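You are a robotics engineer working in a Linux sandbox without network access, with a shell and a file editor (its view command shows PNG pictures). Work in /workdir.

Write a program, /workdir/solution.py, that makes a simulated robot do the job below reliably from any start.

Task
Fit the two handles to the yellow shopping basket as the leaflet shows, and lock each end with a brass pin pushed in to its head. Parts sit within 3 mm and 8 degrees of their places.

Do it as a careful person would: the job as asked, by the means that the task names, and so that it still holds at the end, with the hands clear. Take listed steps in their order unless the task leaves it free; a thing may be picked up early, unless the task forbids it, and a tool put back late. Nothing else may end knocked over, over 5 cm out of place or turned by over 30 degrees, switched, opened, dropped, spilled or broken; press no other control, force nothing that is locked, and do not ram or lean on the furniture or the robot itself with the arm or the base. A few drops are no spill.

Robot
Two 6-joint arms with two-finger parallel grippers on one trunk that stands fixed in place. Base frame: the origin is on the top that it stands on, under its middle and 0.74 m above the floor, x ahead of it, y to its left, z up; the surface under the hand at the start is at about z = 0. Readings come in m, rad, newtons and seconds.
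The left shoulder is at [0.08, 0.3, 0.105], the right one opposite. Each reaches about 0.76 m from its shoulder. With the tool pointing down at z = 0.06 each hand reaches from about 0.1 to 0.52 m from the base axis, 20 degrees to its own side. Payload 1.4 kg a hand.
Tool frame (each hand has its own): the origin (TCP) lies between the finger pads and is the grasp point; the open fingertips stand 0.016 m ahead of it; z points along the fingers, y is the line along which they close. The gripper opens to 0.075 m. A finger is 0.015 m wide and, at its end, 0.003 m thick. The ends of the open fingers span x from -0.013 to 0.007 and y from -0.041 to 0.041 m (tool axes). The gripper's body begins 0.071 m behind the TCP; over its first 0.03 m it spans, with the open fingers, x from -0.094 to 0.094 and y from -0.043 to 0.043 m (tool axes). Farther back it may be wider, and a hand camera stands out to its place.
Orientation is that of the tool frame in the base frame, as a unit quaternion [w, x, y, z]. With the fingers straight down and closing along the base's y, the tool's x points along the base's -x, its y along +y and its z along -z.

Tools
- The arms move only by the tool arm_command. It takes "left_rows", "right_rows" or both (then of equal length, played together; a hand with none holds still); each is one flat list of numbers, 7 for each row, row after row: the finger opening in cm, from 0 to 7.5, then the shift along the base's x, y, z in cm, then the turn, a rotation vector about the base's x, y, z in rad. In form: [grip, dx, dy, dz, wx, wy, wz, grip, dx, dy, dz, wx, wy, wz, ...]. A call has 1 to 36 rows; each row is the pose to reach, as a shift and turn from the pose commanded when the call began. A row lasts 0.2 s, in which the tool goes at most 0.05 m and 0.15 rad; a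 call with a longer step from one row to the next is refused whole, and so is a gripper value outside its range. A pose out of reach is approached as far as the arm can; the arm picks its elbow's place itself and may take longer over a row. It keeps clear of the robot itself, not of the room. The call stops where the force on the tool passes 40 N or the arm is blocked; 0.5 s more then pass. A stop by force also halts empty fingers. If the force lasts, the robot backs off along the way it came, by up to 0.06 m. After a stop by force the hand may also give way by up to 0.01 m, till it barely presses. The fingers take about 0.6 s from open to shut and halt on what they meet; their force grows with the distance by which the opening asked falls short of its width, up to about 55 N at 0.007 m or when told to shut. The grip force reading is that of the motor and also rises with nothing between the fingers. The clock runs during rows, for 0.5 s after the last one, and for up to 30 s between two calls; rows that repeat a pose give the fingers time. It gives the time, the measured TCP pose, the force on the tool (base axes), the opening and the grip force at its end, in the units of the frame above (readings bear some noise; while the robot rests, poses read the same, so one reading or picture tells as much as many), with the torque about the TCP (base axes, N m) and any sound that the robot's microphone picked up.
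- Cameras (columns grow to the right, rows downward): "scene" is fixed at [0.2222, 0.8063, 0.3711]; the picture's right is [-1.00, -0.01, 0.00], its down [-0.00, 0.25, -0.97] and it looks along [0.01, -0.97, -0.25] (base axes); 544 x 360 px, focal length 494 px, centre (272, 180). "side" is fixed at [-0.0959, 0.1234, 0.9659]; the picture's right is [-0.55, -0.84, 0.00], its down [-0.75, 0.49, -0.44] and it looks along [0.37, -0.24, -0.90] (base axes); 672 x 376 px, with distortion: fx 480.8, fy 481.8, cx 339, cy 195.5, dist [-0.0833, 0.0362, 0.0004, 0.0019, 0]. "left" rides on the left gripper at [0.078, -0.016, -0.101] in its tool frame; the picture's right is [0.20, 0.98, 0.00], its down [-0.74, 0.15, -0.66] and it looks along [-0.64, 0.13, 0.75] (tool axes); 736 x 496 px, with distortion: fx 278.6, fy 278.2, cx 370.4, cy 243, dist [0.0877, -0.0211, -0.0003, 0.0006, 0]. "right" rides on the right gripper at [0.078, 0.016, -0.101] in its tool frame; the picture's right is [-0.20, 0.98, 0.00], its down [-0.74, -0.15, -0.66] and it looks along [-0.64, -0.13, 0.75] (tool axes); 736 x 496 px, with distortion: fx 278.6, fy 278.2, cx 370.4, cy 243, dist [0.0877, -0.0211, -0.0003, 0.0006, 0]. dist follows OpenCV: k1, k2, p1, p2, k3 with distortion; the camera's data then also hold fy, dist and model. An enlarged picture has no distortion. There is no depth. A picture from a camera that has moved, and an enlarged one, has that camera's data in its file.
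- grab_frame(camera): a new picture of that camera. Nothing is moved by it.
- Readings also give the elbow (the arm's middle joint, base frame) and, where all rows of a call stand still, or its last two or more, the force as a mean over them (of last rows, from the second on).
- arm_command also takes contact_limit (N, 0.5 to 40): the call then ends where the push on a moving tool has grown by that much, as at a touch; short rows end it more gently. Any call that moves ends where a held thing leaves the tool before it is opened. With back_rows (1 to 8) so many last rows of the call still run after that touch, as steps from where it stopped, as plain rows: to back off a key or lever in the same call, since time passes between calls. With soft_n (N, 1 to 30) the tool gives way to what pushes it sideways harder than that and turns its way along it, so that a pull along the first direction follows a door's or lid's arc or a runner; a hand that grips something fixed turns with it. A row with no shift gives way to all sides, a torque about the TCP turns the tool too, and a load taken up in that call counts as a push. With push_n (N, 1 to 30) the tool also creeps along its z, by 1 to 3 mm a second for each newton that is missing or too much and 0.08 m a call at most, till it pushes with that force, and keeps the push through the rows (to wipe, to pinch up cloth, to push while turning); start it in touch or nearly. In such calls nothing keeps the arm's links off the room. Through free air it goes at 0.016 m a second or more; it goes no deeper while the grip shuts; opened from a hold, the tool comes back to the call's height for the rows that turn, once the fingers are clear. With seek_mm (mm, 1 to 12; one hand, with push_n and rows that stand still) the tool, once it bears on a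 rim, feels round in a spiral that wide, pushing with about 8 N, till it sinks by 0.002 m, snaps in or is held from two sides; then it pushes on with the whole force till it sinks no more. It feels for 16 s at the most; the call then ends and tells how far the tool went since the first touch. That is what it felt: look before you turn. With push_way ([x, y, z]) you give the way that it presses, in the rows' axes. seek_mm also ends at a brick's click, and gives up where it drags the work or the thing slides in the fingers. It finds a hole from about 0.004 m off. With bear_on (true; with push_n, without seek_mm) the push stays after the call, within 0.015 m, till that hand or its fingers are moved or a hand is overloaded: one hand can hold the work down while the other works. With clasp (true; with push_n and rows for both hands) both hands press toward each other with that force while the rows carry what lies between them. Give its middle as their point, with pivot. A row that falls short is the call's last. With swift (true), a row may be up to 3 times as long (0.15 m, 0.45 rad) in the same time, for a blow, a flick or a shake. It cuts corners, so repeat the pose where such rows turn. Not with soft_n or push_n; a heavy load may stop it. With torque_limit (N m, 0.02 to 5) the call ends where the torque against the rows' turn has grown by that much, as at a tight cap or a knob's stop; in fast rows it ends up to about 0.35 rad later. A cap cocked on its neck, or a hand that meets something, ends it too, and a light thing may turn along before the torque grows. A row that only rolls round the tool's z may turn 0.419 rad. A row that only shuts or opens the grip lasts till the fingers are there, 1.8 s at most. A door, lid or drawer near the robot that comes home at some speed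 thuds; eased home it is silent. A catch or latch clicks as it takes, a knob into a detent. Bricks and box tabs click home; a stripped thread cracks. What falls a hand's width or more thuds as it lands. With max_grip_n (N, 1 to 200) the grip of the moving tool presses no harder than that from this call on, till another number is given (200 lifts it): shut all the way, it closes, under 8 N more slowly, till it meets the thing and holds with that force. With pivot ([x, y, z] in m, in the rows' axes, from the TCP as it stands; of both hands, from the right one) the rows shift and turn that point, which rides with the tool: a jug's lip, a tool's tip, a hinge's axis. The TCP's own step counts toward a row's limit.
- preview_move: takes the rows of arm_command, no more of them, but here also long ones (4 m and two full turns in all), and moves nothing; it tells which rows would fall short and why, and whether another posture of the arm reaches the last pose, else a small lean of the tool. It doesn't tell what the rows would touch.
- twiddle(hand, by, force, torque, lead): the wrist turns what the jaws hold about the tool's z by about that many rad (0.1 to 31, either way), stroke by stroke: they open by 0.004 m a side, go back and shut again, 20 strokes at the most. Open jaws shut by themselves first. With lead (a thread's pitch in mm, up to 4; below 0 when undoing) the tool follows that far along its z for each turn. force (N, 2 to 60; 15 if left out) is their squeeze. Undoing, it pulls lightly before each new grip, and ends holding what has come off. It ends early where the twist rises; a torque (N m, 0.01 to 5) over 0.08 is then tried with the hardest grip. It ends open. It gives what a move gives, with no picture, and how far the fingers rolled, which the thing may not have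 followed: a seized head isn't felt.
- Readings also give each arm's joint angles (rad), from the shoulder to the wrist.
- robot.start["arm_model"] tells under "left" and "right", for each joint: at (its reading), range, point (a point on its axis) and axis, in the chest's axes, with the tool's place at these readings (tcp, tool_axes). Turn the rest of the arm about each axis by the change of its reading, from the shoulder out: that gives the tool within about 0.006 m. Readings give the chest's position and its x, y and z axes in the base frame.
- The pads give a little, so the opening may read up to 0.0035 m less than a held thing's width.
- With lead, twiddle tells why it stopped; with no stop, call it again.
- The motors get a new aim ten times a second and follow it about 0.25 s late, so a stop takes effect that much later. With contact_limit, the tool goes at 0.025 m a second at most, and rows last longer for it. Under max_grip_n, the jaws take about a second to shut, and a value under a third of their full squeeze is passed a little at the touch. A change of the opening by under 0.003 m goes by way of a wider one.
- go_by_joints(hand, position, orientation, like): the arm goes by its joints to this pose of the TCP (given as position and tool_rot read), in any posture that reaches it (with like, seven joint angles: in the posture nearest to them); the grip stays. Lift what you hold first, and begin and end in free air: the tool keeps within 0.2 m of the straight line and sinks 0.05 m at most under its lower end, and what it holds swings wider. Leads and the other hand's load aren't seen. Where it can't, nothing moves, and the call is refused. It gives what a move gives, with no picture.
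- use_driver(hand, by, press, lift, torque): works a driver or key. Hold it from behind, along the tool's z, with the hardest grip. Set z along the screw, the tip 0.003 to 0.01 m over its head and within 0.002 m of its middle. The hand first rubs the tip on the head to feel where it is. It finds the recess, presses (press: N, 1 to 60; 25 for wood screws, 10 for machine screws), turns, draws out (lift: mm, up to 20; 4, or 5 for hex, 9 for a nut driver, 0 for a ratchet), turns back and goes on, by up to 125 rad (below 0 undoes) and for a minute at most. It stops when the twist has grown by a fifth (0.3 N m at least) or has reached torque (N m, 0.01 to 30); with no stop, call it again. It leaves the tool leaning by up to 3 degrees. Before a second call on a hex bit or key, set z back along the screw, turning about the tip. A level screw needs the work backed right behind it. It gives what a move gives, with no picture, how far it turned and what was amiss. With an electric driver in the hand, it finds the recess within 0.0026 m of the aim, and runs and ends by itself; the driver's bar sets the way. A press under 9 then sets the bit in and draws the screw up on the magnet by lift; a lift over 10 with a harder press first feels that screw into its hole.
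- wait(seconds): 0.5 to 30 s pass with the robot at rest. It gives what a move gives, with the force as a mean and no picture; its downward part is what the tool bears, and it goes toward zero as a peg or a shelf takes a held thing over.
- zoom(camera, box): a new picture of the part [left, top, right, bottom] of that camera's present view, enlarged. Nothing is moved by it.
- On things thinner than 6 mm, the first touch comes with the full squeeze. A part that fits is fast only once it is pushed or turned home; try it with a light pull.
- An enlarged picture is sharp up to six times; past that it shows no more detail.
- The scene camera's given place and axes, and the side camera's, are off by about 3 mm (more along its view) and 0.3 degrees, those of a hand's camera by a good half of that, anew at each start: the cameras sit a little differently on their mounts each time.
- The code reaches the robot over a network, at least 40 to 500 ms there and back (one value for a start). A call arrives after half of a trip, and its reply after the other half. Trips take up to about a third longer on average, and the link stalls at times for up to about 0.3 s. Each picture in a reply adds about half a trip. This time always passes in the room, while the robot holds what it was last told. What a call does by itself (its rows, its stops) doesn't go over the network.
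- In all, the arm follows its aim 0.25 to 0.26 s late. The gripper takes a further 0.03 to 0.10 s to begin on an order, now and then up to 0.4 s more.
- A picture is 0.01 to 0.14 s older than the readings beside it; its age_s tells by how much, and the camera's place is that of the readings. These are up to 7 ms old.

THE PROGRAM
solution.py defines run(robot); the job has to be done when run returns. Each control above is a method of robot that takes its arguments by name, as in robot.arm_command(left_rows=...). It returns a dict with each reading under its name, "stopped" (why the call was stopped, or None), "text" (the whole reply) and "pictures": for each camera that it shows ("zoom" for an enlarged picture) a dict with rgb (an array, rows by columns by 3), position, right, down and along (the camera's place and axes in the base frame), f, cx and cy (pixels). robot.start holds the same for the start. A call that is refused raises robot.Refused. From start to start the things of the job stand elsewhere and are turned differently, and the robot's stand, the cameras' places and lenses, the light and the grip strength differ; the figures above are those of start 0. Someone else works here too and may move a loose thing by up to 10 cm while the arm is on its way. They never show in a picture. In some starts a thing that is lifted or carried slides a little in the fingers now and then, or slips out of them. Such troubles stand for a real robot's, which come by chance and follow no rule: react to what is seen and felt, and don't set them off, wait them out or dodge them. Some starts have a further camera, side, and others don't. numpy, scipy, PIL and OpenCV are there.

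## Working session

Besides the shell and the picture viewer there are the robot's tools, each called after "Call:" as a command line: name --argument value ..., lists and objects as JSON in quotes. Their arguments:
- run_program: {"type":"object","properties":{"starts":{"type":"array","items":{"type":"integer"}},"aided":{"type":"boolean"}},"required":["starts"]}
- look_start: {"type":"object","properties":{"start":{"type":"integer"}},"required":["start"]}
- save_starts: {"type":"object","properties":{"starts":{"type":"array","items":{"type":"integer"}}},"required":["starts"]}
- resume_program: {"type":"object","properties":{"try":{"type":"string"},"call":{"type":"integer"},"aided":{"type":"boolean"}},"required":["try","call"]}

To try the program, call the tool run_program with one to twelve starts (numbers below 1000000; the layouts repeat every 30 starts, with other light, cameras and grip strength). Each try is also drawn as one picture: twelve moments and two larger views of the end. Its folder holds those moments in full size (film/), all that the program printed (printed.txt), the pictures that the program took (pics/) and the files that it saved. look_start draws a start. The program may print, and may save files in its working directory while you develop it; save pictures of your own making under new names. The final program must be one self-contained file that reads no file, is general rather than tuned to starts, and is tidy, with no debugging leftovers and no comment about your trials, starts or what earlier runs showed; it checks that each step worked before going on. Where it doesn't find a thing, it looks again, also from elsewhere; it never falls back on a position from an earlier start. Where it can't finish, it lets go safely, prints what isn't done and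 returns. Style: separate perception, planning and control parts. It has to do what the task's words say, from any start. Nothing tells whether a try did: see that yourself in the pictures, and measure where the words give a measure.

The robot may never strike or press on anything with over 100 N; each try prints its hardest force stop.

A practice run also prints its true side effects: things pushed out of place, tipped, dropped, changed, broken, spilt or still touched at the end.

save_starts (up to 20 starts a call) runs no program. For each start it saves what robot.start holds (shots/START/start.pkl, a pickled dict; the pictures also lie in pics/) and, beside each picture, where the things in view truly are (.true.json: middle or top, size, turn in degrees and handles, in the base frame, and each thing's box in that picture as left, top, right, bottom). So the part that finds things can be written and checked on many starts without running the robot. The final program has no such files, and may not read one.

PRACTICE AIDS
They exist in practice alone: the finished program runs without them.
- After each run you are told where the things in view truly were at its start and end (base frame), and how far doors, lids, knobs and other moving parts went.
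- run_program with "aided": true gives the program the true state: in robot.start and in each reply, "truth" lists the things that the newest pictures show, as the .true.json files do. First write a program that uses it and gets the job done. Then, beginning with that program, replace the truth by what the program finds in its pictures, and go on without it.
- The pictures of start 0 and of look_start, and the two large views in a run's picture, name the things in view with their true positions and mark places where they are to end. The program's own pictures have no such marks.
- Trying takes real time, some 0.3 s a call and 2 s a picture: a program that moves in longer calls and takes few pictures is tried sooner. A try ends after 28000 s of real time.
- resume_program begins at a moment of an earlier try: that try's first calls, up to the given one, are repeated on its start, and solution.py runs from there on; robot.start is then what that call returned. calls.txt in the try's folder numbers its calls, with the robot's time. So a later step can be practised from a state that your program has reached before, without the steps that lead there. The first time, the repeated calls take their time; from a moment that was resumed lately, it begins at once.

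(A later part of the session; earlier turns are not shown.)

```bash
cd /workdir && ls && wc -l src/*.py && cat runs/021_start2/trace.txt | tail -60 && cat runs/021_start2/printed.txt | tail -20
```

```text
__pycache__
ba.py
build.sh
cat.py
crop.py
dev.py
devrun.py
exp.py
kin_fit.py
layouts.py
lib0.py
lib1.py
mont.py
old
pics
runs
scenes.py
shots
simplan.py
solution.py
src
start0
summ.py
t.py
t2.py
tmp
    74 src/10_base.py
    66 src/20_models.py
   242 src/30_picture.py
   144 src/32_basket.py
   143 src/34_parts.py
   158 src/36_table.py
   111 src/50_kinematics.py
   254 src/52_paths.py
    86 src/55_calibration.py
    86 src/56_views.py
    84 src/58_scene.py
   104 src/60_grips.py
   239 src/62_plans.py
   162 src/70_arm.py
   246 src/75_lookout.py
   236 src/80_steps.py
   134 src/90_job.py
  2569 total
62 164s gap 0.0063 of 0.007
66 174s look right 0.91 316 chi 6.3 [325.9  63.8   0.    0.    0.  -13.3]
67 174s handle 0.96 264 [ 0.2 -0.8 -0.1  0.3 -2.3  0.3]
67 174s guide [-1.2 -2.8 44.3 -1.3 -2.1 48.5] [-2.5  1.5 -2. ] [((-5, 77, 180), 3), ((-34, -163, 65), 0)]
71 180s look right 0.91 318 chi 1.5 [325.9  63.8   0.    0.    0.  -13.3]
72 180s handle 0.74 196 [ 0.8 -7.8  0.1 -6.1 -0.7 -1. ]
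72 180s guide [ 1.  -6.8 37.5  1.  -8.4 38.4] [0.2 0.6 0.4] [((0, 80, 172), 0), ((-34, -163, 65), 0)]
75 184s look right 0.91 311 chi 1.9 [325.8  63.7   0.    0.    0.  -13.3]
76 184s handle 0.93 222 [-0.3  7.9  1.2  5.8  0.4  0.8]
76 184s guide [-0.7  7.2 38.8 -0.7  8.2 38.6] [-0.7 -0.3 -1.9] [((-1, 82, 172), 6), ((-34, -163, 65), 0)]
82 193s look right 0.91 314 chi 4.8 [325.8  63.7   0.    0.    0.  -13.3]
83 193s handle 0.81 188 [-0.4 -8.  -0.2 -5.4  0.3  0.5]
83 193s guide [-1.4 -8.2 38.4 -1.4 -7.1 37.4] [-0.8  1.1 -1.3] [((-1, 79, 172), 1), ((-34, -163, 65), 0)]
88 199s look right 0.91 315 chi 6.8 [325.8  63.7   0.    0.    0.  -13.3]
89 199s handle 0.95 248 [ 0.6  7.5  1.2  5.3 -0.3 -0.4]
89 199s guide [ 0.2  7.8 39.1  0.2  7.  39.6] [-1.5  1.9 -2. ] [((-1, 82, 172), 5), ((-34, -163, 65), 0)]
98 211s look right 0.91 316 chi 1.0 [326.3  63.2   0.    0.    0.  -13.5]
99 211s handle 0.89 193 [ 0.6  1.  -0.2  0.5 -0.2  0.4]
99 211s guide [-0.2  1.  25.1 -0.2  1.6 25.6] [ 0.3 -0.7  0.7] [((0, 80, 159), 1), ((-33, -163, 65), 0)]
104 218s look right 0.91 307 chi 1.1 [326.1  61.8   0.    0.    0.  -13.6]
105 218s handle 0.89 160 [ 0.2  0.4 -0.2 -0.2 -0.  -0.4]
105 218s guide [-0.3  0.8  7.5 -0.3  1.3  7.5] [ 1.2 -0.5  0.7] [((0, 80, 141), 1), ((-33, -161, 65), 0)]
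109 223s look right 0.92 306 chi 1.0 [326.   60.6   0.    0.    0.  -13.5]
110 223s handle 0.89 143 [-0.1 -0.3  0.2 -0.1  0.2 -0.3]
110 223s guide [ 0.1  1.1 -0.4  0.1  1.  -0.9] [0.3 0.4 0.4] [((0, 80, 133), 1), ((-33, -160, 65), 0)]
115 235s look right 0.97 274 chi 2.4 [325.9  60.5   0.    0.    0.  -13.6]
116 235s handle 1.00 201 [ 0.7  0.3 -0.7 -1.  -0.3  0.6]
116 235s seated -0.0004 [((0, 80, 133), 0), ((-33, -160, 65), 0)]
116 235s STEP seat_handle -1.0 room -1.0 [ -32.6   -0.   104.4 -163.1    0.   -76.1] penalty 0.002
119 245s look right 0.95 325 chi 6.4 [325.8  60.5   0.    0.    0.  -13.6]
120 245s handle 0.76 137 [ 3.3 -0.7  0.5 -0.3 -2.6  0.1]
126 255s gap 0.0061 of 0.007
130 266s look left 0.91 256 chi 4.0 [325.6  60.4   0.    0.    0.  -13.6]
131 266s handle 0.90 167 [-5.3  0.2 -8.7  0.7  3.7  0.2]
131 266s guide [-2.6  2.1 44.3 -2.9  1.7 37.5] [ 0.1 -0.6 -0.2] [((0, 80, 133), 0), ((1, -80, 174), 4)]
137 274s look left 0.91 259 chi 2.1 [325.5  60.3   0.    0.    0.  -13.6]
138 274s handle 0.89 196 [-0.4  0.6 -0.5  0.1  0.1 -0. ]
138 274s guide [-0.5  1.7 37.9 -0.5  1.4 38. ] [ 0.6 -0.8  0.3] [((0, 80, 133), 0), ((-1, -80, 172), 0)]
140 277s look left 0.91 257 chi 1.5 [325.5  60.2   0.    0.    0.  -13.6]
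141 277s handle 0.90 196 [-0.5  0.5 -0.2 -0.   0.   0.1]
141 277s guide [-0.3  0.5 37.6 -0.3  0.1 37.8] [-0.7  1.2  0.2] [((0, 80, 133), 0), ((-1, -81, 171), 0)]
145 282s look left 0.91 258 chi 0.7 [325.5  60.2   0.    0.    0.  -13.6]
146 282s handle 0.77 170 [ 0.6 -0.9  0.5 -0.7  0.  -0.2]
146 282s guide [-0.1 -0.7 24.5 -0.1 -1.4 24.6] [1.  0.9 0.6] [((0, 80, 133), 0), ((-1, -81, 158), 0)]
151 289s look left 0.91 255 chi 0.5 [325.8  61.3   0.    0.    0.  -13.7]
152 289s handle 0.73 134 [-0.1  0.1 -0.2 -0.1  0.3  0.1]
152 289s guide [-0.1 -1.   8.4 -0.1 -1.   8.3] [ 0.6 -1.3 -0.8] [((1, 81, 133), 0), ((0, -80, 142), 1)]
156 294s look left 0.92 254 chi 0.5 [326.2  62.7   0.    0.    0.  -13.6]
157 294s handle 0.83 141 [ 0.5 -0.8  0.2 -0.6  0.  -0. ]
157 294s guide [ 0.1 -1.9 -0.7  0.1 -1.7 -0.6] [-0.3 -2.3  0.8] [((1, 81, 133), 0), ((0, -80, 133), 1)]
163 309s look left 0.88 269 chi 1.7 [326.1  62.8   0.    0.    0.  -13.6]
164 309s handle 0.95 208 [-0.2 -1.4 -1.   0.1  0.4 -0.1]
164 309s seated -0.0006 [((1, 81, 133), 0), ((0, -80, 133), 0)]
164 309s STEP insert_pin 1.0 room 0.0208 [ -3.8   0.   10.5 180.   -0.    0. ] penalty 0.0
167 317s pin 0.86 89 [406.3 317.2   1.5  -0.1  -0.1 -63.2]
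172 324s pin 0.86 89 [406.3 316.5   2.5  -0.1  -0.1 -63.2]
177 333s down [ 0.5 -1.5 -2.9  0.   0.2  0.2] [1.6 1.3 5.9]
178 335s gap 0.0095 of 0.011
182 343s held 0.80 41 [-0.3  0.7 -1.9  0.  -0.8 -0.1]
185 347s TROUBLE the basket is not in sight
Trouble: the basket is not in sight. 185
Not done: 0 of 2 handles and 4 of 4 pins.
real 508 s cpu 58 calls 198 sim 372.4
```

```bash
cd /workdir && cat src/10_base.py src/20_models.py src/30_picture.py
```

```text
"""Fits two handles to a woven basket and locks their four ends with brass pins."""

import copy
import itertools
from dataclasses import dataclass, field, replace

import cv2
import numpy as np
from scipy.spatial.transform import Rotation

# =============================================================================
# Rigid motions
# =============================================================================

MM = 0.001
EX, EY, EZ = np.eye(3)
CUBE = np.array(list(itertools.product((-1, 1), repeat=3)))


def turn(rotvec):
    return Rotation.from_rotvec(np.array(rotvec, float)).as_matrix()


def rotvec(matrix):
    return Rotation.from_matrix(matrix[..., :3, :3]).as_rotvec()


def pose(position=(0, 0, 0), rotation=np.eye(3)):
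    result = np.eye(4)
    result[:3, :3], result[:3, 3] = rotation, position
    return result


def upright(x, y, yaw, z=0.0):
    return pose((x, y, z), turn(yaw * EZ))


def inverse(frame):
    return np.linalg.inv(frame)


def carry(frame, points):
    """The points, given in the frame, in the axes that the frame is given in."""
    return np.asarray(points) @ frame[:3, :3].T + frame[:3, 3]


def nudge(step):
    """The motion of a six-vector: shift, then rotation vector."""
    return pose(step[:3], turn(step[3:]))


def six(frame):
    return np.r_[frame[:3, 3], rotvec(frame)]


def shifted(frame, shift):
    return pose(shift) @ frame


def yaw_of(frame):
    return np.arctan2(frame[1, 0], frame[0, 0])


def wrap(angle, period=2 * np.pi):
    return (angle + period / 2) % period - period / 2


def unit(vector):
    return vector / np.maximum(np.linalg.norm(vector, axis=-1, keepdims=True), 1e-12)


def length(vector):
    return np.linalg.norm(vector, axis=-1)


# =============================================================================
# The parts and the gripper
# =============================================================================

YELLOW, WHITE, GREEN, TABLE = range(4)
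COLOURS = np.array([(190, 158, 14), (170, 170, 168), (18, 120, 62), (95, 128, 95)], float)

# Basket: origin under its middle, x along the long walls, sockets on the walls at +y and -y.
PITCH, STRAP = 17.5 * MM, 15 * MM
BASKET_HALF = np.array([6 * PITCH, 4 * PITCH])
BASKET_HEIGHT, WEAVE_FOOT = 110 * MM, 2 * MM
SOCKET_X, SOCKET_HALF_WIDTH = 50 * MM, 12.25 * MM
SOCKET_BACK, SLOT_Y, SOCKET_FACE = 72 * MM, 80.5 * MM, 89 * MM
SOCKET_FOOT, HOLE_Z, SOCKET_TOP = 68 * MM, 88.5 * MM, 106.5 * MM
LEG_WIDTH, HANDLE_THICKNESS, ARCH_Z, HANDLE_HEIGHT = 14 * MM, 7 * MM, 62 * MM, 119 * MM
SEATED_Z, STORED_Z = 73.5 * MM, 5 * MM
HEAD_RADIUS, HEAD_HALF, SHANK_RADIUS, PIN_TIP = 5.5 * MM, 7.5 * MM, 2.5 * MM, 23.5 * MM
HOLDER_SIZE, HOLDER_OFFSET = np.array([144, 90, 24]) * MM, 25 * MM
LEAFLET_HALF, LEAFLET_SLOPE, LEAFLET_LEAN = 0.21, 0.3, 0.47


def socket_boxes():
    """Low and high corners of the four sockets."""
    for x, side in itertools.product((-SOCKET_X, SOCKET_X), (-1, 1)):
        ys = sorted((side * SOCKET_BACK, side * SOCKET_FACE))
        yield (np.array([x - SOCKET_HALF_WIDTH, ys[0], SOCKET_FOOT]), np.array([x + SOCKET_HALF_WIDTH, ys[1], SOCKET_TOP]))


def weave_cells():
    """Each crossing of straps: middle, normal, the upper strap's direction and colour, the lower one's colour."""
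    stripes = [(YELLOW, YELLOW, WHITE, WHITE), (WHITE, WHITE, YELLOW, YELLOW)]
    rows = (YELLOW, GREEN, YELLOW, YELLOW, GREEN, GREEN)
    for i, j in itertools.product(range(12), range(8)):
        middle = np.array([(i - 5.5) * PITCH, (j - 3.5) * PITCH, WEAVE_FOOT + 0.5 * MM])
        across, along = stripes[0][i % 4], stripes[1][j % 4]
        yield (middle, EZ, EY, across, along) if (i + j) % 2 else (middle, EZ, EX, along, across)
    for axis, side, outer in itertools.product((0, 1), (-1, 1), (True, False)):
        run, out, count = (EX, EY)[axis], side * (EY, EX)[axis], (12, 8)[axis]
        normal = out if outer else -out
        for i, k in itertools.product(range(count), range(6)):
            rim = k == 5
            middle = ((i - (count - 1) / 2) * PITCH * run + BASKET_HALF[1 - axis] * out
                      + ((k + 0.5) * PITCH + WEAVE_FOOT) * EZ + (1.7 if rim else 0.7) * MM * normal)
            upright_on_top = (i % 2 == 0) == (side > 0) if rim else ((i + k) % 2 == 0) == outer
            if upright_on_top:
                yield middle, normal, EZ, stripes[axis][i % 4], rows[k]
            else:
                yield middle, normal, run, rows[k], rows[k] if rim else stripes[axis][i % 4]


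# Gripper, in tool axes: convex pieces of one finger, with y counted from its pad.
FINGER_PIECES = [MM * np.array(piece) for piece in (
    [(5.5, 0, 16), (-5, 0, 16), (5.5, 3, 16), (-5, 3, 16), (5.5, 0, -6), (-27, 0, -6), (5.5, 6, -6), (-27, 6, -6)],
    [(5.5, 0, -6), (-27, 0, -6), (5.5, 6, -6), (-27, 6, -6), (5.5, 0, -62), (5.5, 26, -62), (5.5, 25, -46),
     (-52, 0, -29), (-52, 17, -29), (-52, 0, -62), (-52, 26, -62)],
    [(-52, 0, -29), (-52, 17, -29), (-52, 0, -62), (-52, 26, -62), (-94, 0, -46), (-94, 26, -46), (-94, 0, -71),
     (-94, 26, -71)])]
PALM = MM * np.array(list(itertools.product((-94, 8), (-45, 45), (-61, -92))))
CARRIAGE = MM * np.array(list(itertools.product((-94, 8), (0, 27), (-61, -72))))


def gripper_pieces(gap):
    fingers = [(piece + gap / 2 * EY) * (1, side, 1) for piece in [*FINGER_PIECES, CARRIAGE] for side in (-1, 1)]
    return [*fingers, PALM]



# =============================================================================
# Perception: pictures
# =============================================================================

class Picture:
    """One picture with its lens and the pose of its camera in base axes."""

    def __init__(self, data, balance=1.0):
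        self.rgb = np.asarray(data["rgb"], np.float32) * np.float32(balance)
        self.height, self.width = self.rgb.shape[:2]
        self.focal = np.array([data["f"], data.get("fy", data["f"])], float)
        self.centre = np.array([data["cx"], data["cy"]], float) - 0.5
        self.dist = np.array(data.get("dist", np.zeros(5)), float)
        axes = np.column_stack([data["right"], data["down"], data["along"]])
        self.camera = pose(data["position"], Rotation.from_matrix(axes).as_matrix())
        self.free = np.ones((self.height, self.width), np.float32)
        self.hiding = []

    @property
    def eye(self):
        return self.camera[:3, 3]

    def project(self, points):
        """The pixels of points given in the camera's axes."""
        depth = points[..., 2]
        x, y = (points[..., i] / np.maximum(depth, 1e-3) for i in (0, 1))
        k1, k2, p1, p2, k3 = self.dist
        r2 = x * x + y * y
        gain = 1 + r2 * (k1 + r2 * (k2 + r2 * k3))
        bent = np.stack([x * gain + 2 * p1 * x * y + p2 * (r2 + 2 * x * x),
                         y * gain + p1 * (r2 + 2 * y * y) + 2 * p2 * x * y], -1)
        bent[(r2 > 3.0) | (depth < 0.01)] = -50.0
        return bent * self.focal + self.centre

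    def pixels(self, points):
        """The pixels of points given in base axes."""
        return self.project((np.asarray(points) - self.eye) @ self.camera[:3, :3])

    def on_level(self, pixels, height):
        """Where the rays of the pixels (N, 2) meet a level plane; far away if they don't."""
        lens = np.array([[self.focal[0], 0, self.centre[0]], [0, self.focal[1], self.centre[1]], [0, 0, 1]])
        flat = cv2.undistortPoints(np.array(pixels, float).reshape(-1, 1, 2), lens, self.dist)[:, 0]
        rays = np.c_[flat, np.ones(len(flat))] @ self.camera[:3, :3].T
        return self.eye + rays * (height - self.eye[2]) / np.minimum(rays[:, 2:], -1e-3)

    def shows(self, pixels):
        """Which pixels lie in the picture and are not covered."""
        return sample(self.free, pixels, cv2.BORDER_CONSTANT) > 0.99

    def sees(self, points):
        """Which points show in the picture and lie behind none of its boxes."""
        seen = self.shows(self.pixels(points))
        for box in self.hiding:
            seen[seen] = ~box.hides(self.eye, points[seen])
        return seen

    def colours(self, points):
        return sample(self.rgb, self.pixels(points))

    def among(self, boxes):
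        """The same picture, in which the boxes hide what lies behind them."""
        rest = copy.copy(self)
        rest.hiding = boxes
        return rest

    def without(self, boxes, margin=0.01):
        """The same picture with the boxes covered."""
        rest = copy.copy(self)
        rest.cover([box.corners() for box in boxes], margin)
        return rest

    def cover(self, pieces, margin):
        """Marks the pixels of convex pieces (corners in base axes) as covered, with a margin in radians."""
        covered = np.zeros(self.free.shape, np.uint8)
        blend = np.linspace(0, 1, 7)[:, None, None, None]
        for piece in pieces:
            points = carry(inverse(self.camera), (blend * piece[:, None] + (1 - blend) * piece).reshape(-1, 3))
            points = points[(length(points[:, :2]) < 1.7 * points[:, 2]) & (points[:, 2] > 0.01)]
            if len(points) > 2:
                cv2.fillConvexPoly(covered, cv2.convexHull(np.round(self.project(points)).astype(np.int32)), 1)
        self.free = self.free * (cv2.distanceTransform(1 - covered, cv2.DIST_L2, 3) > margin * self.focal[0])


def sample(image, pixels, border=cv2.BORDER_REPLICATE):
    """The image's values at pixels of any array shape."""
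    flat = np.asarray(pixels, np.float32).reshape(-1, 2)
    grid = np.zeros((len(flat) // 1024 + 1, 1024, 2), np.float32)
    grid.reshape(-1, 2)[:len(flat)] = flat
    values = cv2.remap(image, grid, None, cv2.INTER_LINEAR, borderMode=border)
    return values.reshape(-1, *image.shape[2:])[:len(flat)].reshape(*np.shape(pixels)[:-1], *image.shape[2:])


def white_balance(rgb):
    """Gains that make the gripper's body, at the foot of a hand's picture, neutral grey."""
    height, width = rgb.shape[:2]
    grey = np.asarray(rgb[int(0.82 * height):int(0.94 * height), int(0.42 * width):int(0.55 * width)], float).mean((0, 1))
    return np.clip(grey[1] / grey, 0.8, 1.25)


def tint(rgb):
    """Redness and blueness; shade hardly changes them."""
    logs = np.log(np.asarray(rgb, np.float32) + 14)
    return logs[..., [0, 2]] - logs[..., 1:2]


def ramp(values, none, full):
    return np.clip((values - none) / (full - none), 0, 1)


def handle_colour(rgb):
    red, blue = np.moveaxis(tint(rgb), -1, 0)
    return ramp(red + 0.12 * blue, 0.15, 0.23) * ramp(red, 0.56, 0.48) * ramp(blue + red, -0.42, -0.3)


def brass_colour(rgb):
    red, blue = np.moveaxis(tint(rgb), -1, 0)
    return ramp(blue + 1.2 * np.abs(red - 0.02), -0.2, -0.36) * ramp(red, -0.12, -0.04)


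def deep_brass_colour(rgb):
    red, blue = np.moveaxis(tint(rgb), -1, 0)
    return ramp(blue, -0.48, -0.56) * ramp(np.abs(red - 0.15), 0.22, 0.17)


def wood_colour(rgb):
    red, blue = np.moveaxis(tint(rgb), -1, 0)
    return ramp(red, 0.02, 0.1) * ramp(red, 0.48, 0.4) * ramp(np.abs(blue + 0.36), 0.22, 0.15)


def table_colour(rgb):
    red, blue = np.moveaxis(tint(rgb), -1, 0)
    return ramp(np.hypot(red + 0.21, blue + 0.19), 0.17, 0.11)


# =============================================================================
# Perception: fitting a model's edges to pictures
# =============================================================================

@dataclass
class Matches:
    """Model points, each with the line in the picture on which it was found."""
    picture: Picture
    points: np.ndarray
    pixels: np.ndarray
    normals: np.ndarray
    tolerance: float = 1.0
    tried: int = 0

    def misses(self, frame):
        """Distances from the lines, in units of the tolerance."""
        return np.sum((self.picture.pixels(carry(frame, self.points)) - self.pixels) * self.normals, -1) / self.tolerance


@dataclass
class Fit:
    """A pose in base axes, how well its six parts are known, and how well the model agreed."""
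    frame: np.ndarray
    information: np.ndarray = field(default_factory=lambda: np.zeros((6, 6)))
    likeness: float = 0.0
    edges: int = 0


def edge_normals(picture, frame, points, tangents, outward):
    """Pixels of edge points, the edges' normals in the picture, and pixels per metre across them."""
    pixels, along, across = (picture.pixels(carry(frame, points + 1e-4 * step)) for step in (0, tangents, outward))
    normals = unit(along - pixels)[:, ::-1] * (1, -1)
    scale = np.sum((across - pixels) * normals, -1) / 1e-4
    return pixels, normals * np.sign(scale)[:, None], np.abs(scale)


def profiles(picture, pixels, normals, reach, stride=1.0):
    """Colours along each normal, out to so many strides, smoothed along the edge."""
    steps = stride * np.arange(-reach, reach + 1)[None, :, None]
    line = pixels[:, None] + steps * normals[:, None]
    sideways = stride * (normals[:, ::-1] * (1, -1))[:, None]
    return sum(sample(picture.rgb, line + shift * sideways) for shift in (-1, 0, 1)) / 3


def sides(values, width):
    """Means of the values just before and just after each place of a profile."""
    total = np.cumsum(np.concatenate([0 * values[:, :1], values], 1), 1)
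    count = values.shape[1]
    before = total[:, width:count - width] - total[:, :count - 2 * width]
    after = total[:, 2 * width + 1:] - total[:, width + 1:count - width + 1]
    return before / width, after / width


def halfway(colours, index, span=2):
    """Where between samples the colour has gone half the way from one side to the other."""
    window = np.take_along_axis(colours, (index[:, None] + np.arange(-span, span + 1))[..., None], 1)
    change = window[:, -1] - window[:, 0]
    share = np.einsum("nkc,nc->nk", window - window[:, :1], change) / np.maximum(np.sum(change ** 2, -1), 1)[:, None]
    return index + span - (np.clip(share, 0, 1).sum(1) - 0.5)


def solve_pose(frame, matches, guess, spread):
    """The pose that puts the model points on their lines; it leans on the guess by the six spreads."""
    prior = np.diag(1 / np.square(spread)) if np.ndim(spread) == 1 else np.linalg.inv(spread)
    for _ in range(4):
        misses = np.concatenate([m.misses(frame) for m in matches])
        slopes = np.column_stack([np.concatenate([m.misses(frame @ nudge(1e-5 * step)) for m in matches]) - misses
                                  for step in np.eye(6)]) / 1e-5
        weights = 1 / (1 + misses ** 2) ** 2
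        information = slopes.T @ (slopes * weights[:, None]) + prior
        frame = frame @ nudge(-np.linalg.solve(information, slopes.T @ (weights * misses) + prior @ six(inverse(guess) @ frame)))
    return frame, information


def match_outline(model, picture, frame, reach):
    """Looks, within the reach (m) of each point of the model's outline, for where its colour ends."""
    points, tangents, outward = model.outline(carry(inverse(frame), picture.eye))
    pixels, normals, _ = edge_normals(picture, frame, points, tangents, outward)
    use = picture.sees(carry(frame, points))
    points, pixels, normals = points[use], pixels[use], normals[use]
    if not use.any():
        return Matches(picture, points, pixels, normals)
    scale = picture.focal[0] / np.median(length(carry(frame, points) - picture.eye))
    stride = max(1.0, reach * scale / 12, 0.2 * MM * scale)
    far = int(np.ceil(max(reach * scale / stride, 2)))
    colours = profiles(picture, pixels, normals, far + 3, stride)
    inside, outside = sides(model.colour(colours), 3)
    before, after = sides(np.log(colours[:, 1:-1] + 14), 2)
    sharp = np.minimum(length(after - before), 0.6)
    score = (inside - 0.8 * outside) * (0.2 + sharp) * (1 - 0.3 * (np.arange(-far, far + 1) / far) ** 2)
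    places = pixels + normals * stride * (halfway(colours, score.argmax(1) + 3) - far - 3)[:, None]
    found = (score.max(1) > 0.12) & picture.shows(places)
    return Matches(picture, points[found], places[found], normals[found],
                   max(0.6, 0.25 * MM * scale, 0.4 * reach * scale), int(use.sum()))


def fit_outline(model, pictures, guess, spread, reaches, start=None):
    """Fits a model of one colour to pictures, with ever shorter reach."""
    frame = guess if start is None else start
    for reach in reaches:
        found = [match_outline(model, picture, frame, reach) for picture in pictures]
        if sum(len(m.points) for m in found) < 8:
            return Fit(guess)
        frame, information = solve_pose(frame, found, guess, spread)
    edges = sum(int(np.sum(np.abs(m.misses(frame)) < 1.5)) for m in found)
    return Fit(frame, information, edges / sum(m.tried for m in found), edges)
```

```bash
cd /workdir && cat src/32_basket.py src/34_parts.py
```

```text
# =============================================================================
# Perception: the basket
# =============================================================================

class Weave:
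    """The basket's straps as a model: coloured cells and the edges between them."""

    def __init__(self):
        self.cells, self.normals, runs, self.colours, under = map(np.array, zip(*weave_cells()))
        edges = []
        for cell, normal, run, top, below in zip(self.cells, self.normals, runs, self.colours, under):
            for side, shift in itertools.product((-1, 1), (-3.5 * MM, 3.5 * MM)):
                outward = side * np.cross(normal, run)
                beyond = cell + PITCH * outward
                on_basket = (np.abs(beyond[:2]) < BASKET_HALF + 3 * MM).all() and 0 < beyond[2] < BASKET_HEIGHT - 3 * MM
                if top != below and on_basket and (cell[2] < 4 * PITCH or outward[2] <= 0):
                    edges.append((cell + STRAP / 2 * outward + shift * run, normal, run, outward, top, below))
        self.points, self.edge_normals, self.tangents, self.outward, inner, outer = map(np.array, zip(*edges))
        self.steps = tint(COLOURS)[outer] - tint(COLOURS)[inner]

    @staticmethod
    def visible(points, normals, eye, sockets=True):
        """Which points of the weave an eye at that place in the basket's frame sees."""
        sight = eye - points
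        facing = np.sum(sight * normals, -1) > 0.2 * length(sight)
        inner = np.sum(points[:, :2] * normals[:, :2], -1) <= 0
        at_rim = points[:, :2] + sight[..., :2] * ((BASKET_HEIGHT - points[:, 2]) / np.maximum(sight[..., 2], 1e-6))[..., None]
        seen = facing & (~inner | (np.abs(at_rim) < BASKET_HALF).all(-1))
        for low, high in socket_boxes() if sockets else ():
            ends = (np.array([low - MM, high + MM])[:, None] - points) / np.where(sight == 0, 1e-9, sight)
            enter, leave = ends.min(0).max(-1), ends.max(0).min(-1)
            seen &= (enter > leave) | (leave < 0)
        return seen

    def match(self, picture, frame, reach):
        """Looks for each strap edge within the reach (m) of where the pose puts it."""
        eye = carry(inverse(frame), picture.eye)
        pixels, normals, scale = edge_normals(picture, frame, self.points, self.tangents, self.outward)
        use = self.visible(self.points, self.edge_normals, eye) & picture.shows(pixels) & (scale * STRAP > 4)
        pixels, normals, scale, steps = pixels[use], normals[use], scale[use], self.steps[use]
        if not use.any():
            return Matches(picture, self.points[use], pixels, normals)
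        limits = np.clip(reach * scale, 1.5, 40)
        far = int(np.ceil(limits.max()))
        colours = profiles(picture, pixels, normals, far + 2)
        before, after = sides(tint(colours), 2)
        change = after - before
        strength = np.einsum("nkc,nc->nk", change, steps) / np.sum(steps ** 2, -1)[:, None]
        offsets = np.abs(np.arange(-far, far + 1)) / limits[:, None]
        fits = (strength * length(steps)[:, None] > 0.9 * length(change)) & (offsets <= 1)
        score = np.where(fits, strength * (1 - 0.3 * offsets ** 2), 0)
        places = pixels + normals * (halfway(colours, score.argmax(1) + 2) - far - 2)[:, None]
        found = (score.max(1) > 0.3) & picture.shows(places)
        return Matches(picture, self.points[use][found], places[found], normals[found],
                       max(0.7, 0.4 * reach * picture.focal[0] / length(eye)), int(use.sum()))

    def likeness(self, picture, tints, frames, sockets=False):
        """For each pose, how well the picture's colours agree with the weave's (at most 1), and how many cells show."""
        frames = inverse(picture.camera) @ frames
        rotations, origins = frames[:, :3, :3], frames[:, None, :3, 3]
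        eyes = -origins @ rotations
        pixels = picture.project(self.cells @ rotations.transpose(0, 2, 1) + origins)
        seen = self.visible(self.cells, self.normals, eyes[0] if sockets else eyes, sockets) & picture.shows(pixels)
        weights = seen[..., None] / np.maximum(seen.sum(-1), 1)[:, None, None]
        observed, expected = sample(tints, pixels), tint(COLOURS)[self.colours][None]
        observed, expected = (values - np.sum(values * weights, 1, keepdims=True) for values in (observed, expected))
        both, first, second = (np.sum(weights * a * b, (1, 2))
                               for a, b in ((observed, expected), (observed, observed), (expected, expected)))
        return both / np.sqrt(np.maximum(first, 0.25 * second) * second + 1e-9), seen.sum(-1)


WEAVE_MODEL = Weave()
LOOSE = np.array([0.03, 0.03, 0.03, 0.15, 0.15, 0.15])


def is_basket(fit):
    return fit.likeness > 0.72 and fit.edges >= 50


def fit_basket(picture, guess, reaches=(8 * MM, 6 * MM, 4 * MM, 2.5 * MM, 1.5 * MM)):
    """The basket's pose, from a guess that is within about half a strap."""
    frame = guess
    for reach in reaches:
        found = WEAVE_MODEL.match(picture, frame, reach)
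        if len(found.points) < 12:
            return Fit(guess)
        frame, information = solve_pose(frame, [found], guess, LOOSE)
    likeness, _ = WEAVE_MODEL.likeness(picture, tint(picture.rgb), frame[None], sockets=True)
    return Fit(frame, information, float(likeness[0]), int(np.sum(np.abs(found.misses(frame)) < 1.4)))


def search_basket(picture, frames, tries=12):
    """The best fit that can be reached from any of many rough poses."""
    blur = 3.5 * MM * picture.focal[0] / np.median(length(frames[:, :3, 3] - picture.eye))
    tints = cv2.GaussianBlur(tint(picture.rgb), (0, 0), blur)
    scores = []
    for batch in np.array_split(frames, len(frames) // 400 + 1):
        likeness, cells = WEAVE_MODEL.likeness(picture, tints, batch)
        scores.append(likeness * np.sqrt(cells))
    scores = np.concatenate(scores)
    corners = np.array([(0.1, 0, 0.05), (-0.1, 0, 0.05)]) @ frames[:, :3, :3].transpose(0, 2, 1) + frames[:, None, :3, 3]
    best = Fit(frames[0])
    for _ in range(tries):
        index = scores.argmax()
        fit = fit_basket(picture, frames[index])
        if fit.likeness ** 2 * fit.edges > best.likeness ** 2 * best.edges:
            best = fit
        if is_basket(best) and best.likeness > 0.88:
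            break
        scores[length(corners - corners[index]).max(1) < 12 * MM] = -np.inf
    return best


def basket_candidates(picture):
    """Poses of a basket that stands on the table wherever the picture shows much yellow."""
    tints = tint(picture.rgb)
    yellow = ((tints[..., 1] < -1.0) & (np.abs(tints[..., 0] - 0.2) < 0.35)) * picture.free
    grid = np.array([(x, y, 0.04) for x in np.arange(0.05, 0.5, 0.007) for y in np.arange(-0.35, 0.35, 0.007)])
    ring = np.array(list(itertools.product(np.linspace(-0.07, 0.07, 9), np.linspace(-0.07, 0.07, 9), [0])))
    density = sample(cv2.blur(yellow, (7, 7)), picture.pixels(grid[:, None] + ring), cv2.BORDER_CONSTANT).mean(1)
    places = grid[np.argsort(-density)[:330]]
    spins = np.array([upright(0, 0, yaw) for yaw in np.radians(np.arange(0, 360, 5))])
    return (np.array([pose((x, y, 0)) for x, y, _ in places])[:, None] @ spins).reshape(-1, 4, 4)


def poses_about(picture, frame):
    """The pose as it would seem if the camera were turned by some degrees."""
    tilts = np.radians(np.arange(-6, 6.1, 1))
    return np.array([picture.camera @ nudge([0, 0, 0, a, b, 0]) @ inverse(picture.camera) @ frame for a in tilts for b in tilts])


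def locate_basket(picture, last=None):
    """The basket's pose: near where it last stood if it fits there, else anywhere on the table."""
    fits = [Fit(np.eye(4))]
    if last is not None:
        fits.append(fit_basket(picture, last))
        if WEAVE_MODEL.likeness(picture, picture.rgb[..., :2], last[None])[1][0] < 25:
            return fits[-1]
        if fits[-1].likeness < 0.88:
            fits.append(search_basket(picture, poses_about(picture, last), tries=4))
    if max(fit.likeness * is_basket(fit) for fit in fits) < 0.85:
        fits.append(search_basket(picture, basket_candidates(picture)))
    return max(fits, key=lambda fit: fit.likeness * is_basket(fit))


# =============================================================================
# Perception: the shapes of handles, pins and holders
# =============================================================================

class HandleShape:
    """A flat arch. Origin: midway between the ends of its legs; x across the legs, z up."""

    colour = staticmethod(handle_colour)

    def __init__(self):
        edges = []
        for sign, rim in itertools.product((-1, 1), (-1, 1)):
            x = sign * (SOCKET_X + rim * LEG_WIDTH / 2)
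            edges += [((x, 0, z), (sign * rim, 0, 0), HANDLE_THICKNESS) for z in np.arange(9 * MM, ARCH_Z, 3 * MM)]
            for angle in np.arange(0.04, np.pi / 2, 0.08):
                out = np.array([sign * np.cos(angle), 0, np.sin(angle)])
                edges.append((abs(x) * out + ARCH_Z * EZ, rim * out, HANDLE_THICKNESS))
            edges += [((sign * SOCKET_X + rim * x, 0, 0), -EZ, 3.5 * MM) for x in np.array([0.7, 2.1, 3.5]) * MM]
        self.points, self.normals, self.thickness = map(np.array, zip(*edges))

    def outline(self, eye):
        """Points, tangents and outward directions of the outline that an eye at that place sees.

        A face seen at a grazing angle mirrors its surroundings and so counts as lying outside.
        """
        sight = unit(eye - self.points)
        rim = np.sum(self.normals * sight, -1)
        parts = []
        for face in (-1, 1):
            flat = face * sight[:, 1]
            use = (np.maximum(rim, flat) > 0.25) & (np.minimum(rim, flat) < 0.14)
            parts.append((self.points[use] + face * self.thickness[use, None] / 2 * EY,
                          np.cross(self.normals[use], EY), unit(self.normals[use] + face * EY)))
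        return [np.concatenate(column) for column in zip(*parts)]


class PinShape:
    """A round pin. Origin: the middle of its head; x points to its tip."""

    colour = staticmethod(brass_colour)
    # Corners of its profile: place along x, and radius.
    PROFILE = np.array([(-HEAD_HALF, 0), (-HEAD_HALF, HEAD_RADIUS - 0.6 * MM), (-HEAD_HALF + 0.6 * MM, HEAD_RADIUS),
                        (HEAD_HALF, HEAD_RADIUS), (HEAD_HALF + 1e-6, SHANK_RADIUS), (PIN_TIP - 2.5 * MM, SHANK_RADIUS),
                        (PIN_TIP, 0.8 * MM)])

    def outline(self, eye):
        """Points, tangents and outward directions of the outline that an eye at that place sees."""
        toward = unit(eye * (0, 1, 1))
        aside = np.cross(EX, toward)
        edges = []
        for (low, radius), (high, _) in self.PROFILE[2:4], self.PROFILE[4:6]:
            sine = radius / max(length(eye[1:]), 1.1 * radius)
            for out in (sine * toward + sign * np.sqrt(1 - sine ** 2) * aside for sign in (-1, 1)):
                edges += [(x * EX + radius * out, EX, out) for x in np.arange(low + 0.8 * MM, high - 0.4 * MM, 0.9 * MM)]
        for index, facing, count in ((1, -1, 36), (2, -1, 36), (3, 1, 36), (5, 1, 16), (6, 1, 8)):
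            x, radius = self.PROFILE[index]
            for angle in np.arange(count) * 2 * np.pi / count:
                out = np.cos(angle) * toward + np.sin(angle) * aside
                edges.append((x * EX + radius * out, np.cross(EX, out), unit(facing * EX + out)))
        points, tangents, outward = map(np.array, zip(*edges))
        sight = unit(points - eye)
        across = unit(np.cross(sight, tangents))
        across *= np.sign(np.sum(across * outward, -1))[:, None]
        rays = (points + 0.08 * MM * across)[:, None] + np.arange(-32, 32, 0.25)[:, None] * MM * sight[:, None]
        free = (length(rays[..., 1:]) > np.interp(rays[..., 0], *self.PROFILE[1:].T, left=-1, right=-1)).all(1)
        return points[free], tangents[free], across[free]


class HeldPinShape(PinShape):
    """What shows of a pin against the bare table, between the fingers of a tool at that pose in its frame."""

    def __init__(self, tool):
        self.to_tool = inverse(tool)

    @staticmethod
    def colour(rgb):
        return ramp(tint(rgb)[..., 0], -0.12, -0.03)

    def outline(self, eye):
        points, tangents, outward = super().outline(eye)
        rays = (points + 0.4 * MM * outward)[:, None] + np.arange(-70, 30)[:, None] * MM * unit(points - eye)[:, None]
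        x, y, z = np.moveaxis(carry(self.to_tool, rays), -1, 0)
        use = ~((np.abs(y) > HEAD_RADIUS - 0.8 * MM) & (x < 8 * MM) & (z < 17 * MM)).any(1)
        return points[use], tangents[use], outward[use]


class HeadShape(PinShape):
    """What shows of a pin that sits in its socket."""

    def outline(self, eye):
        parts = super().outline(eye)
        return [part[parts[0][:, 0] < HEAD_HALF - 0.2 * MM] for part in parts]


class HolderShape:
    """The wooden block in which a handle stands. Origin: under its middle."""

    colour = staticmethod(wood_colour)

    @staticmethod
    def outline(eye):
        """Points, tangents and outward directions of the outline that an eye at that place sees."""
        edges = []
        for axis, side in itertools.product((0, 1), (-1, 1)):
            out, run = side * (EX, EY)[axis], (EY, EX)[axis]
            faces_eye = eye @ out > HOLDER_SIZE[axis] / 2
            edges += [(out * HOLDER_SIZE / 2 + share * run * HOLDER_SIZE + (not faces_eye) * HOLDER_SIZE[2] * EZ, run, out)
                      for share in np.linspace(-0.45, 0.45, 19)]
        return map(np.array, zip(*edges))


HANDLE, PIN, HEAD, HOLDER = HandleShape(), PinShape(), HeadShape(), HolderShape()


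def fit_held_pin(picture, guess, tool):
    """The pin between the fingers of the tool; it may have slid or turned there."""
    shape, picture = HeldPinShape(inverse(guess) @ tool), copy.copy(picture)
    picture.free = np.ones_like(picture.free)
    spread = np.array([2.5 * MM, 1.5 * MM, 1.5 * MM, 0.001, 0.06, 0.01])
    fits = [fit_outline(shape, [picture], guess, spread, MM * np.array([4, 3, 2, 1.2, 0.8, 0.5]), guess @ nudge([0, 0, sink, 0, tilt, 0]))
            for sink in (0, -4 * MM) for tilt in (0, -0.25, 0.25)]
    return max(fits, key=lambda fit: fit.likeness)


def fit_head(picture, home):
    """The head of a pin that is in, or partly in, the hole."""
    spread = np.array([8 * MM, MM, MM, 0.001, 0.05, 0.05])
    fits = [fit_outline(HEAD, [picture], home, spread, MM * np.array([4, 3, 2, 1, 0.6]), home @ pose(-out * MM * EX)) for out in (0, 4, 8, 12)]
    return max(fits, key=lambda fit: fit.edges)


def fit_handle(pictures, guess, spread=(6 * MM, 6 * MM, 6 * MM, 0.06, 0.1, 0.06)):
    """A handle's pose, from a guess that may be off by about a leg's width."""
    starts = [guess] + [guess @ nudge([x, 0, z, 0, 0, 0]) for x, z in MM * np.array([(9, 0), (-9, 0), (0, 9), (0, -9)])]
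    best = Fit(guess)
    for start in starts:
        fit = fit_outline(HANDLE, pictures, guess, np.array(spread), MM * np.array([9, 6, 4, 2.5, 1.5, 1]), start)
        best = max(best, fit, key=lambda fit: fit.likeness)
        if best.likeness > 0.7:
            break
    return best
```

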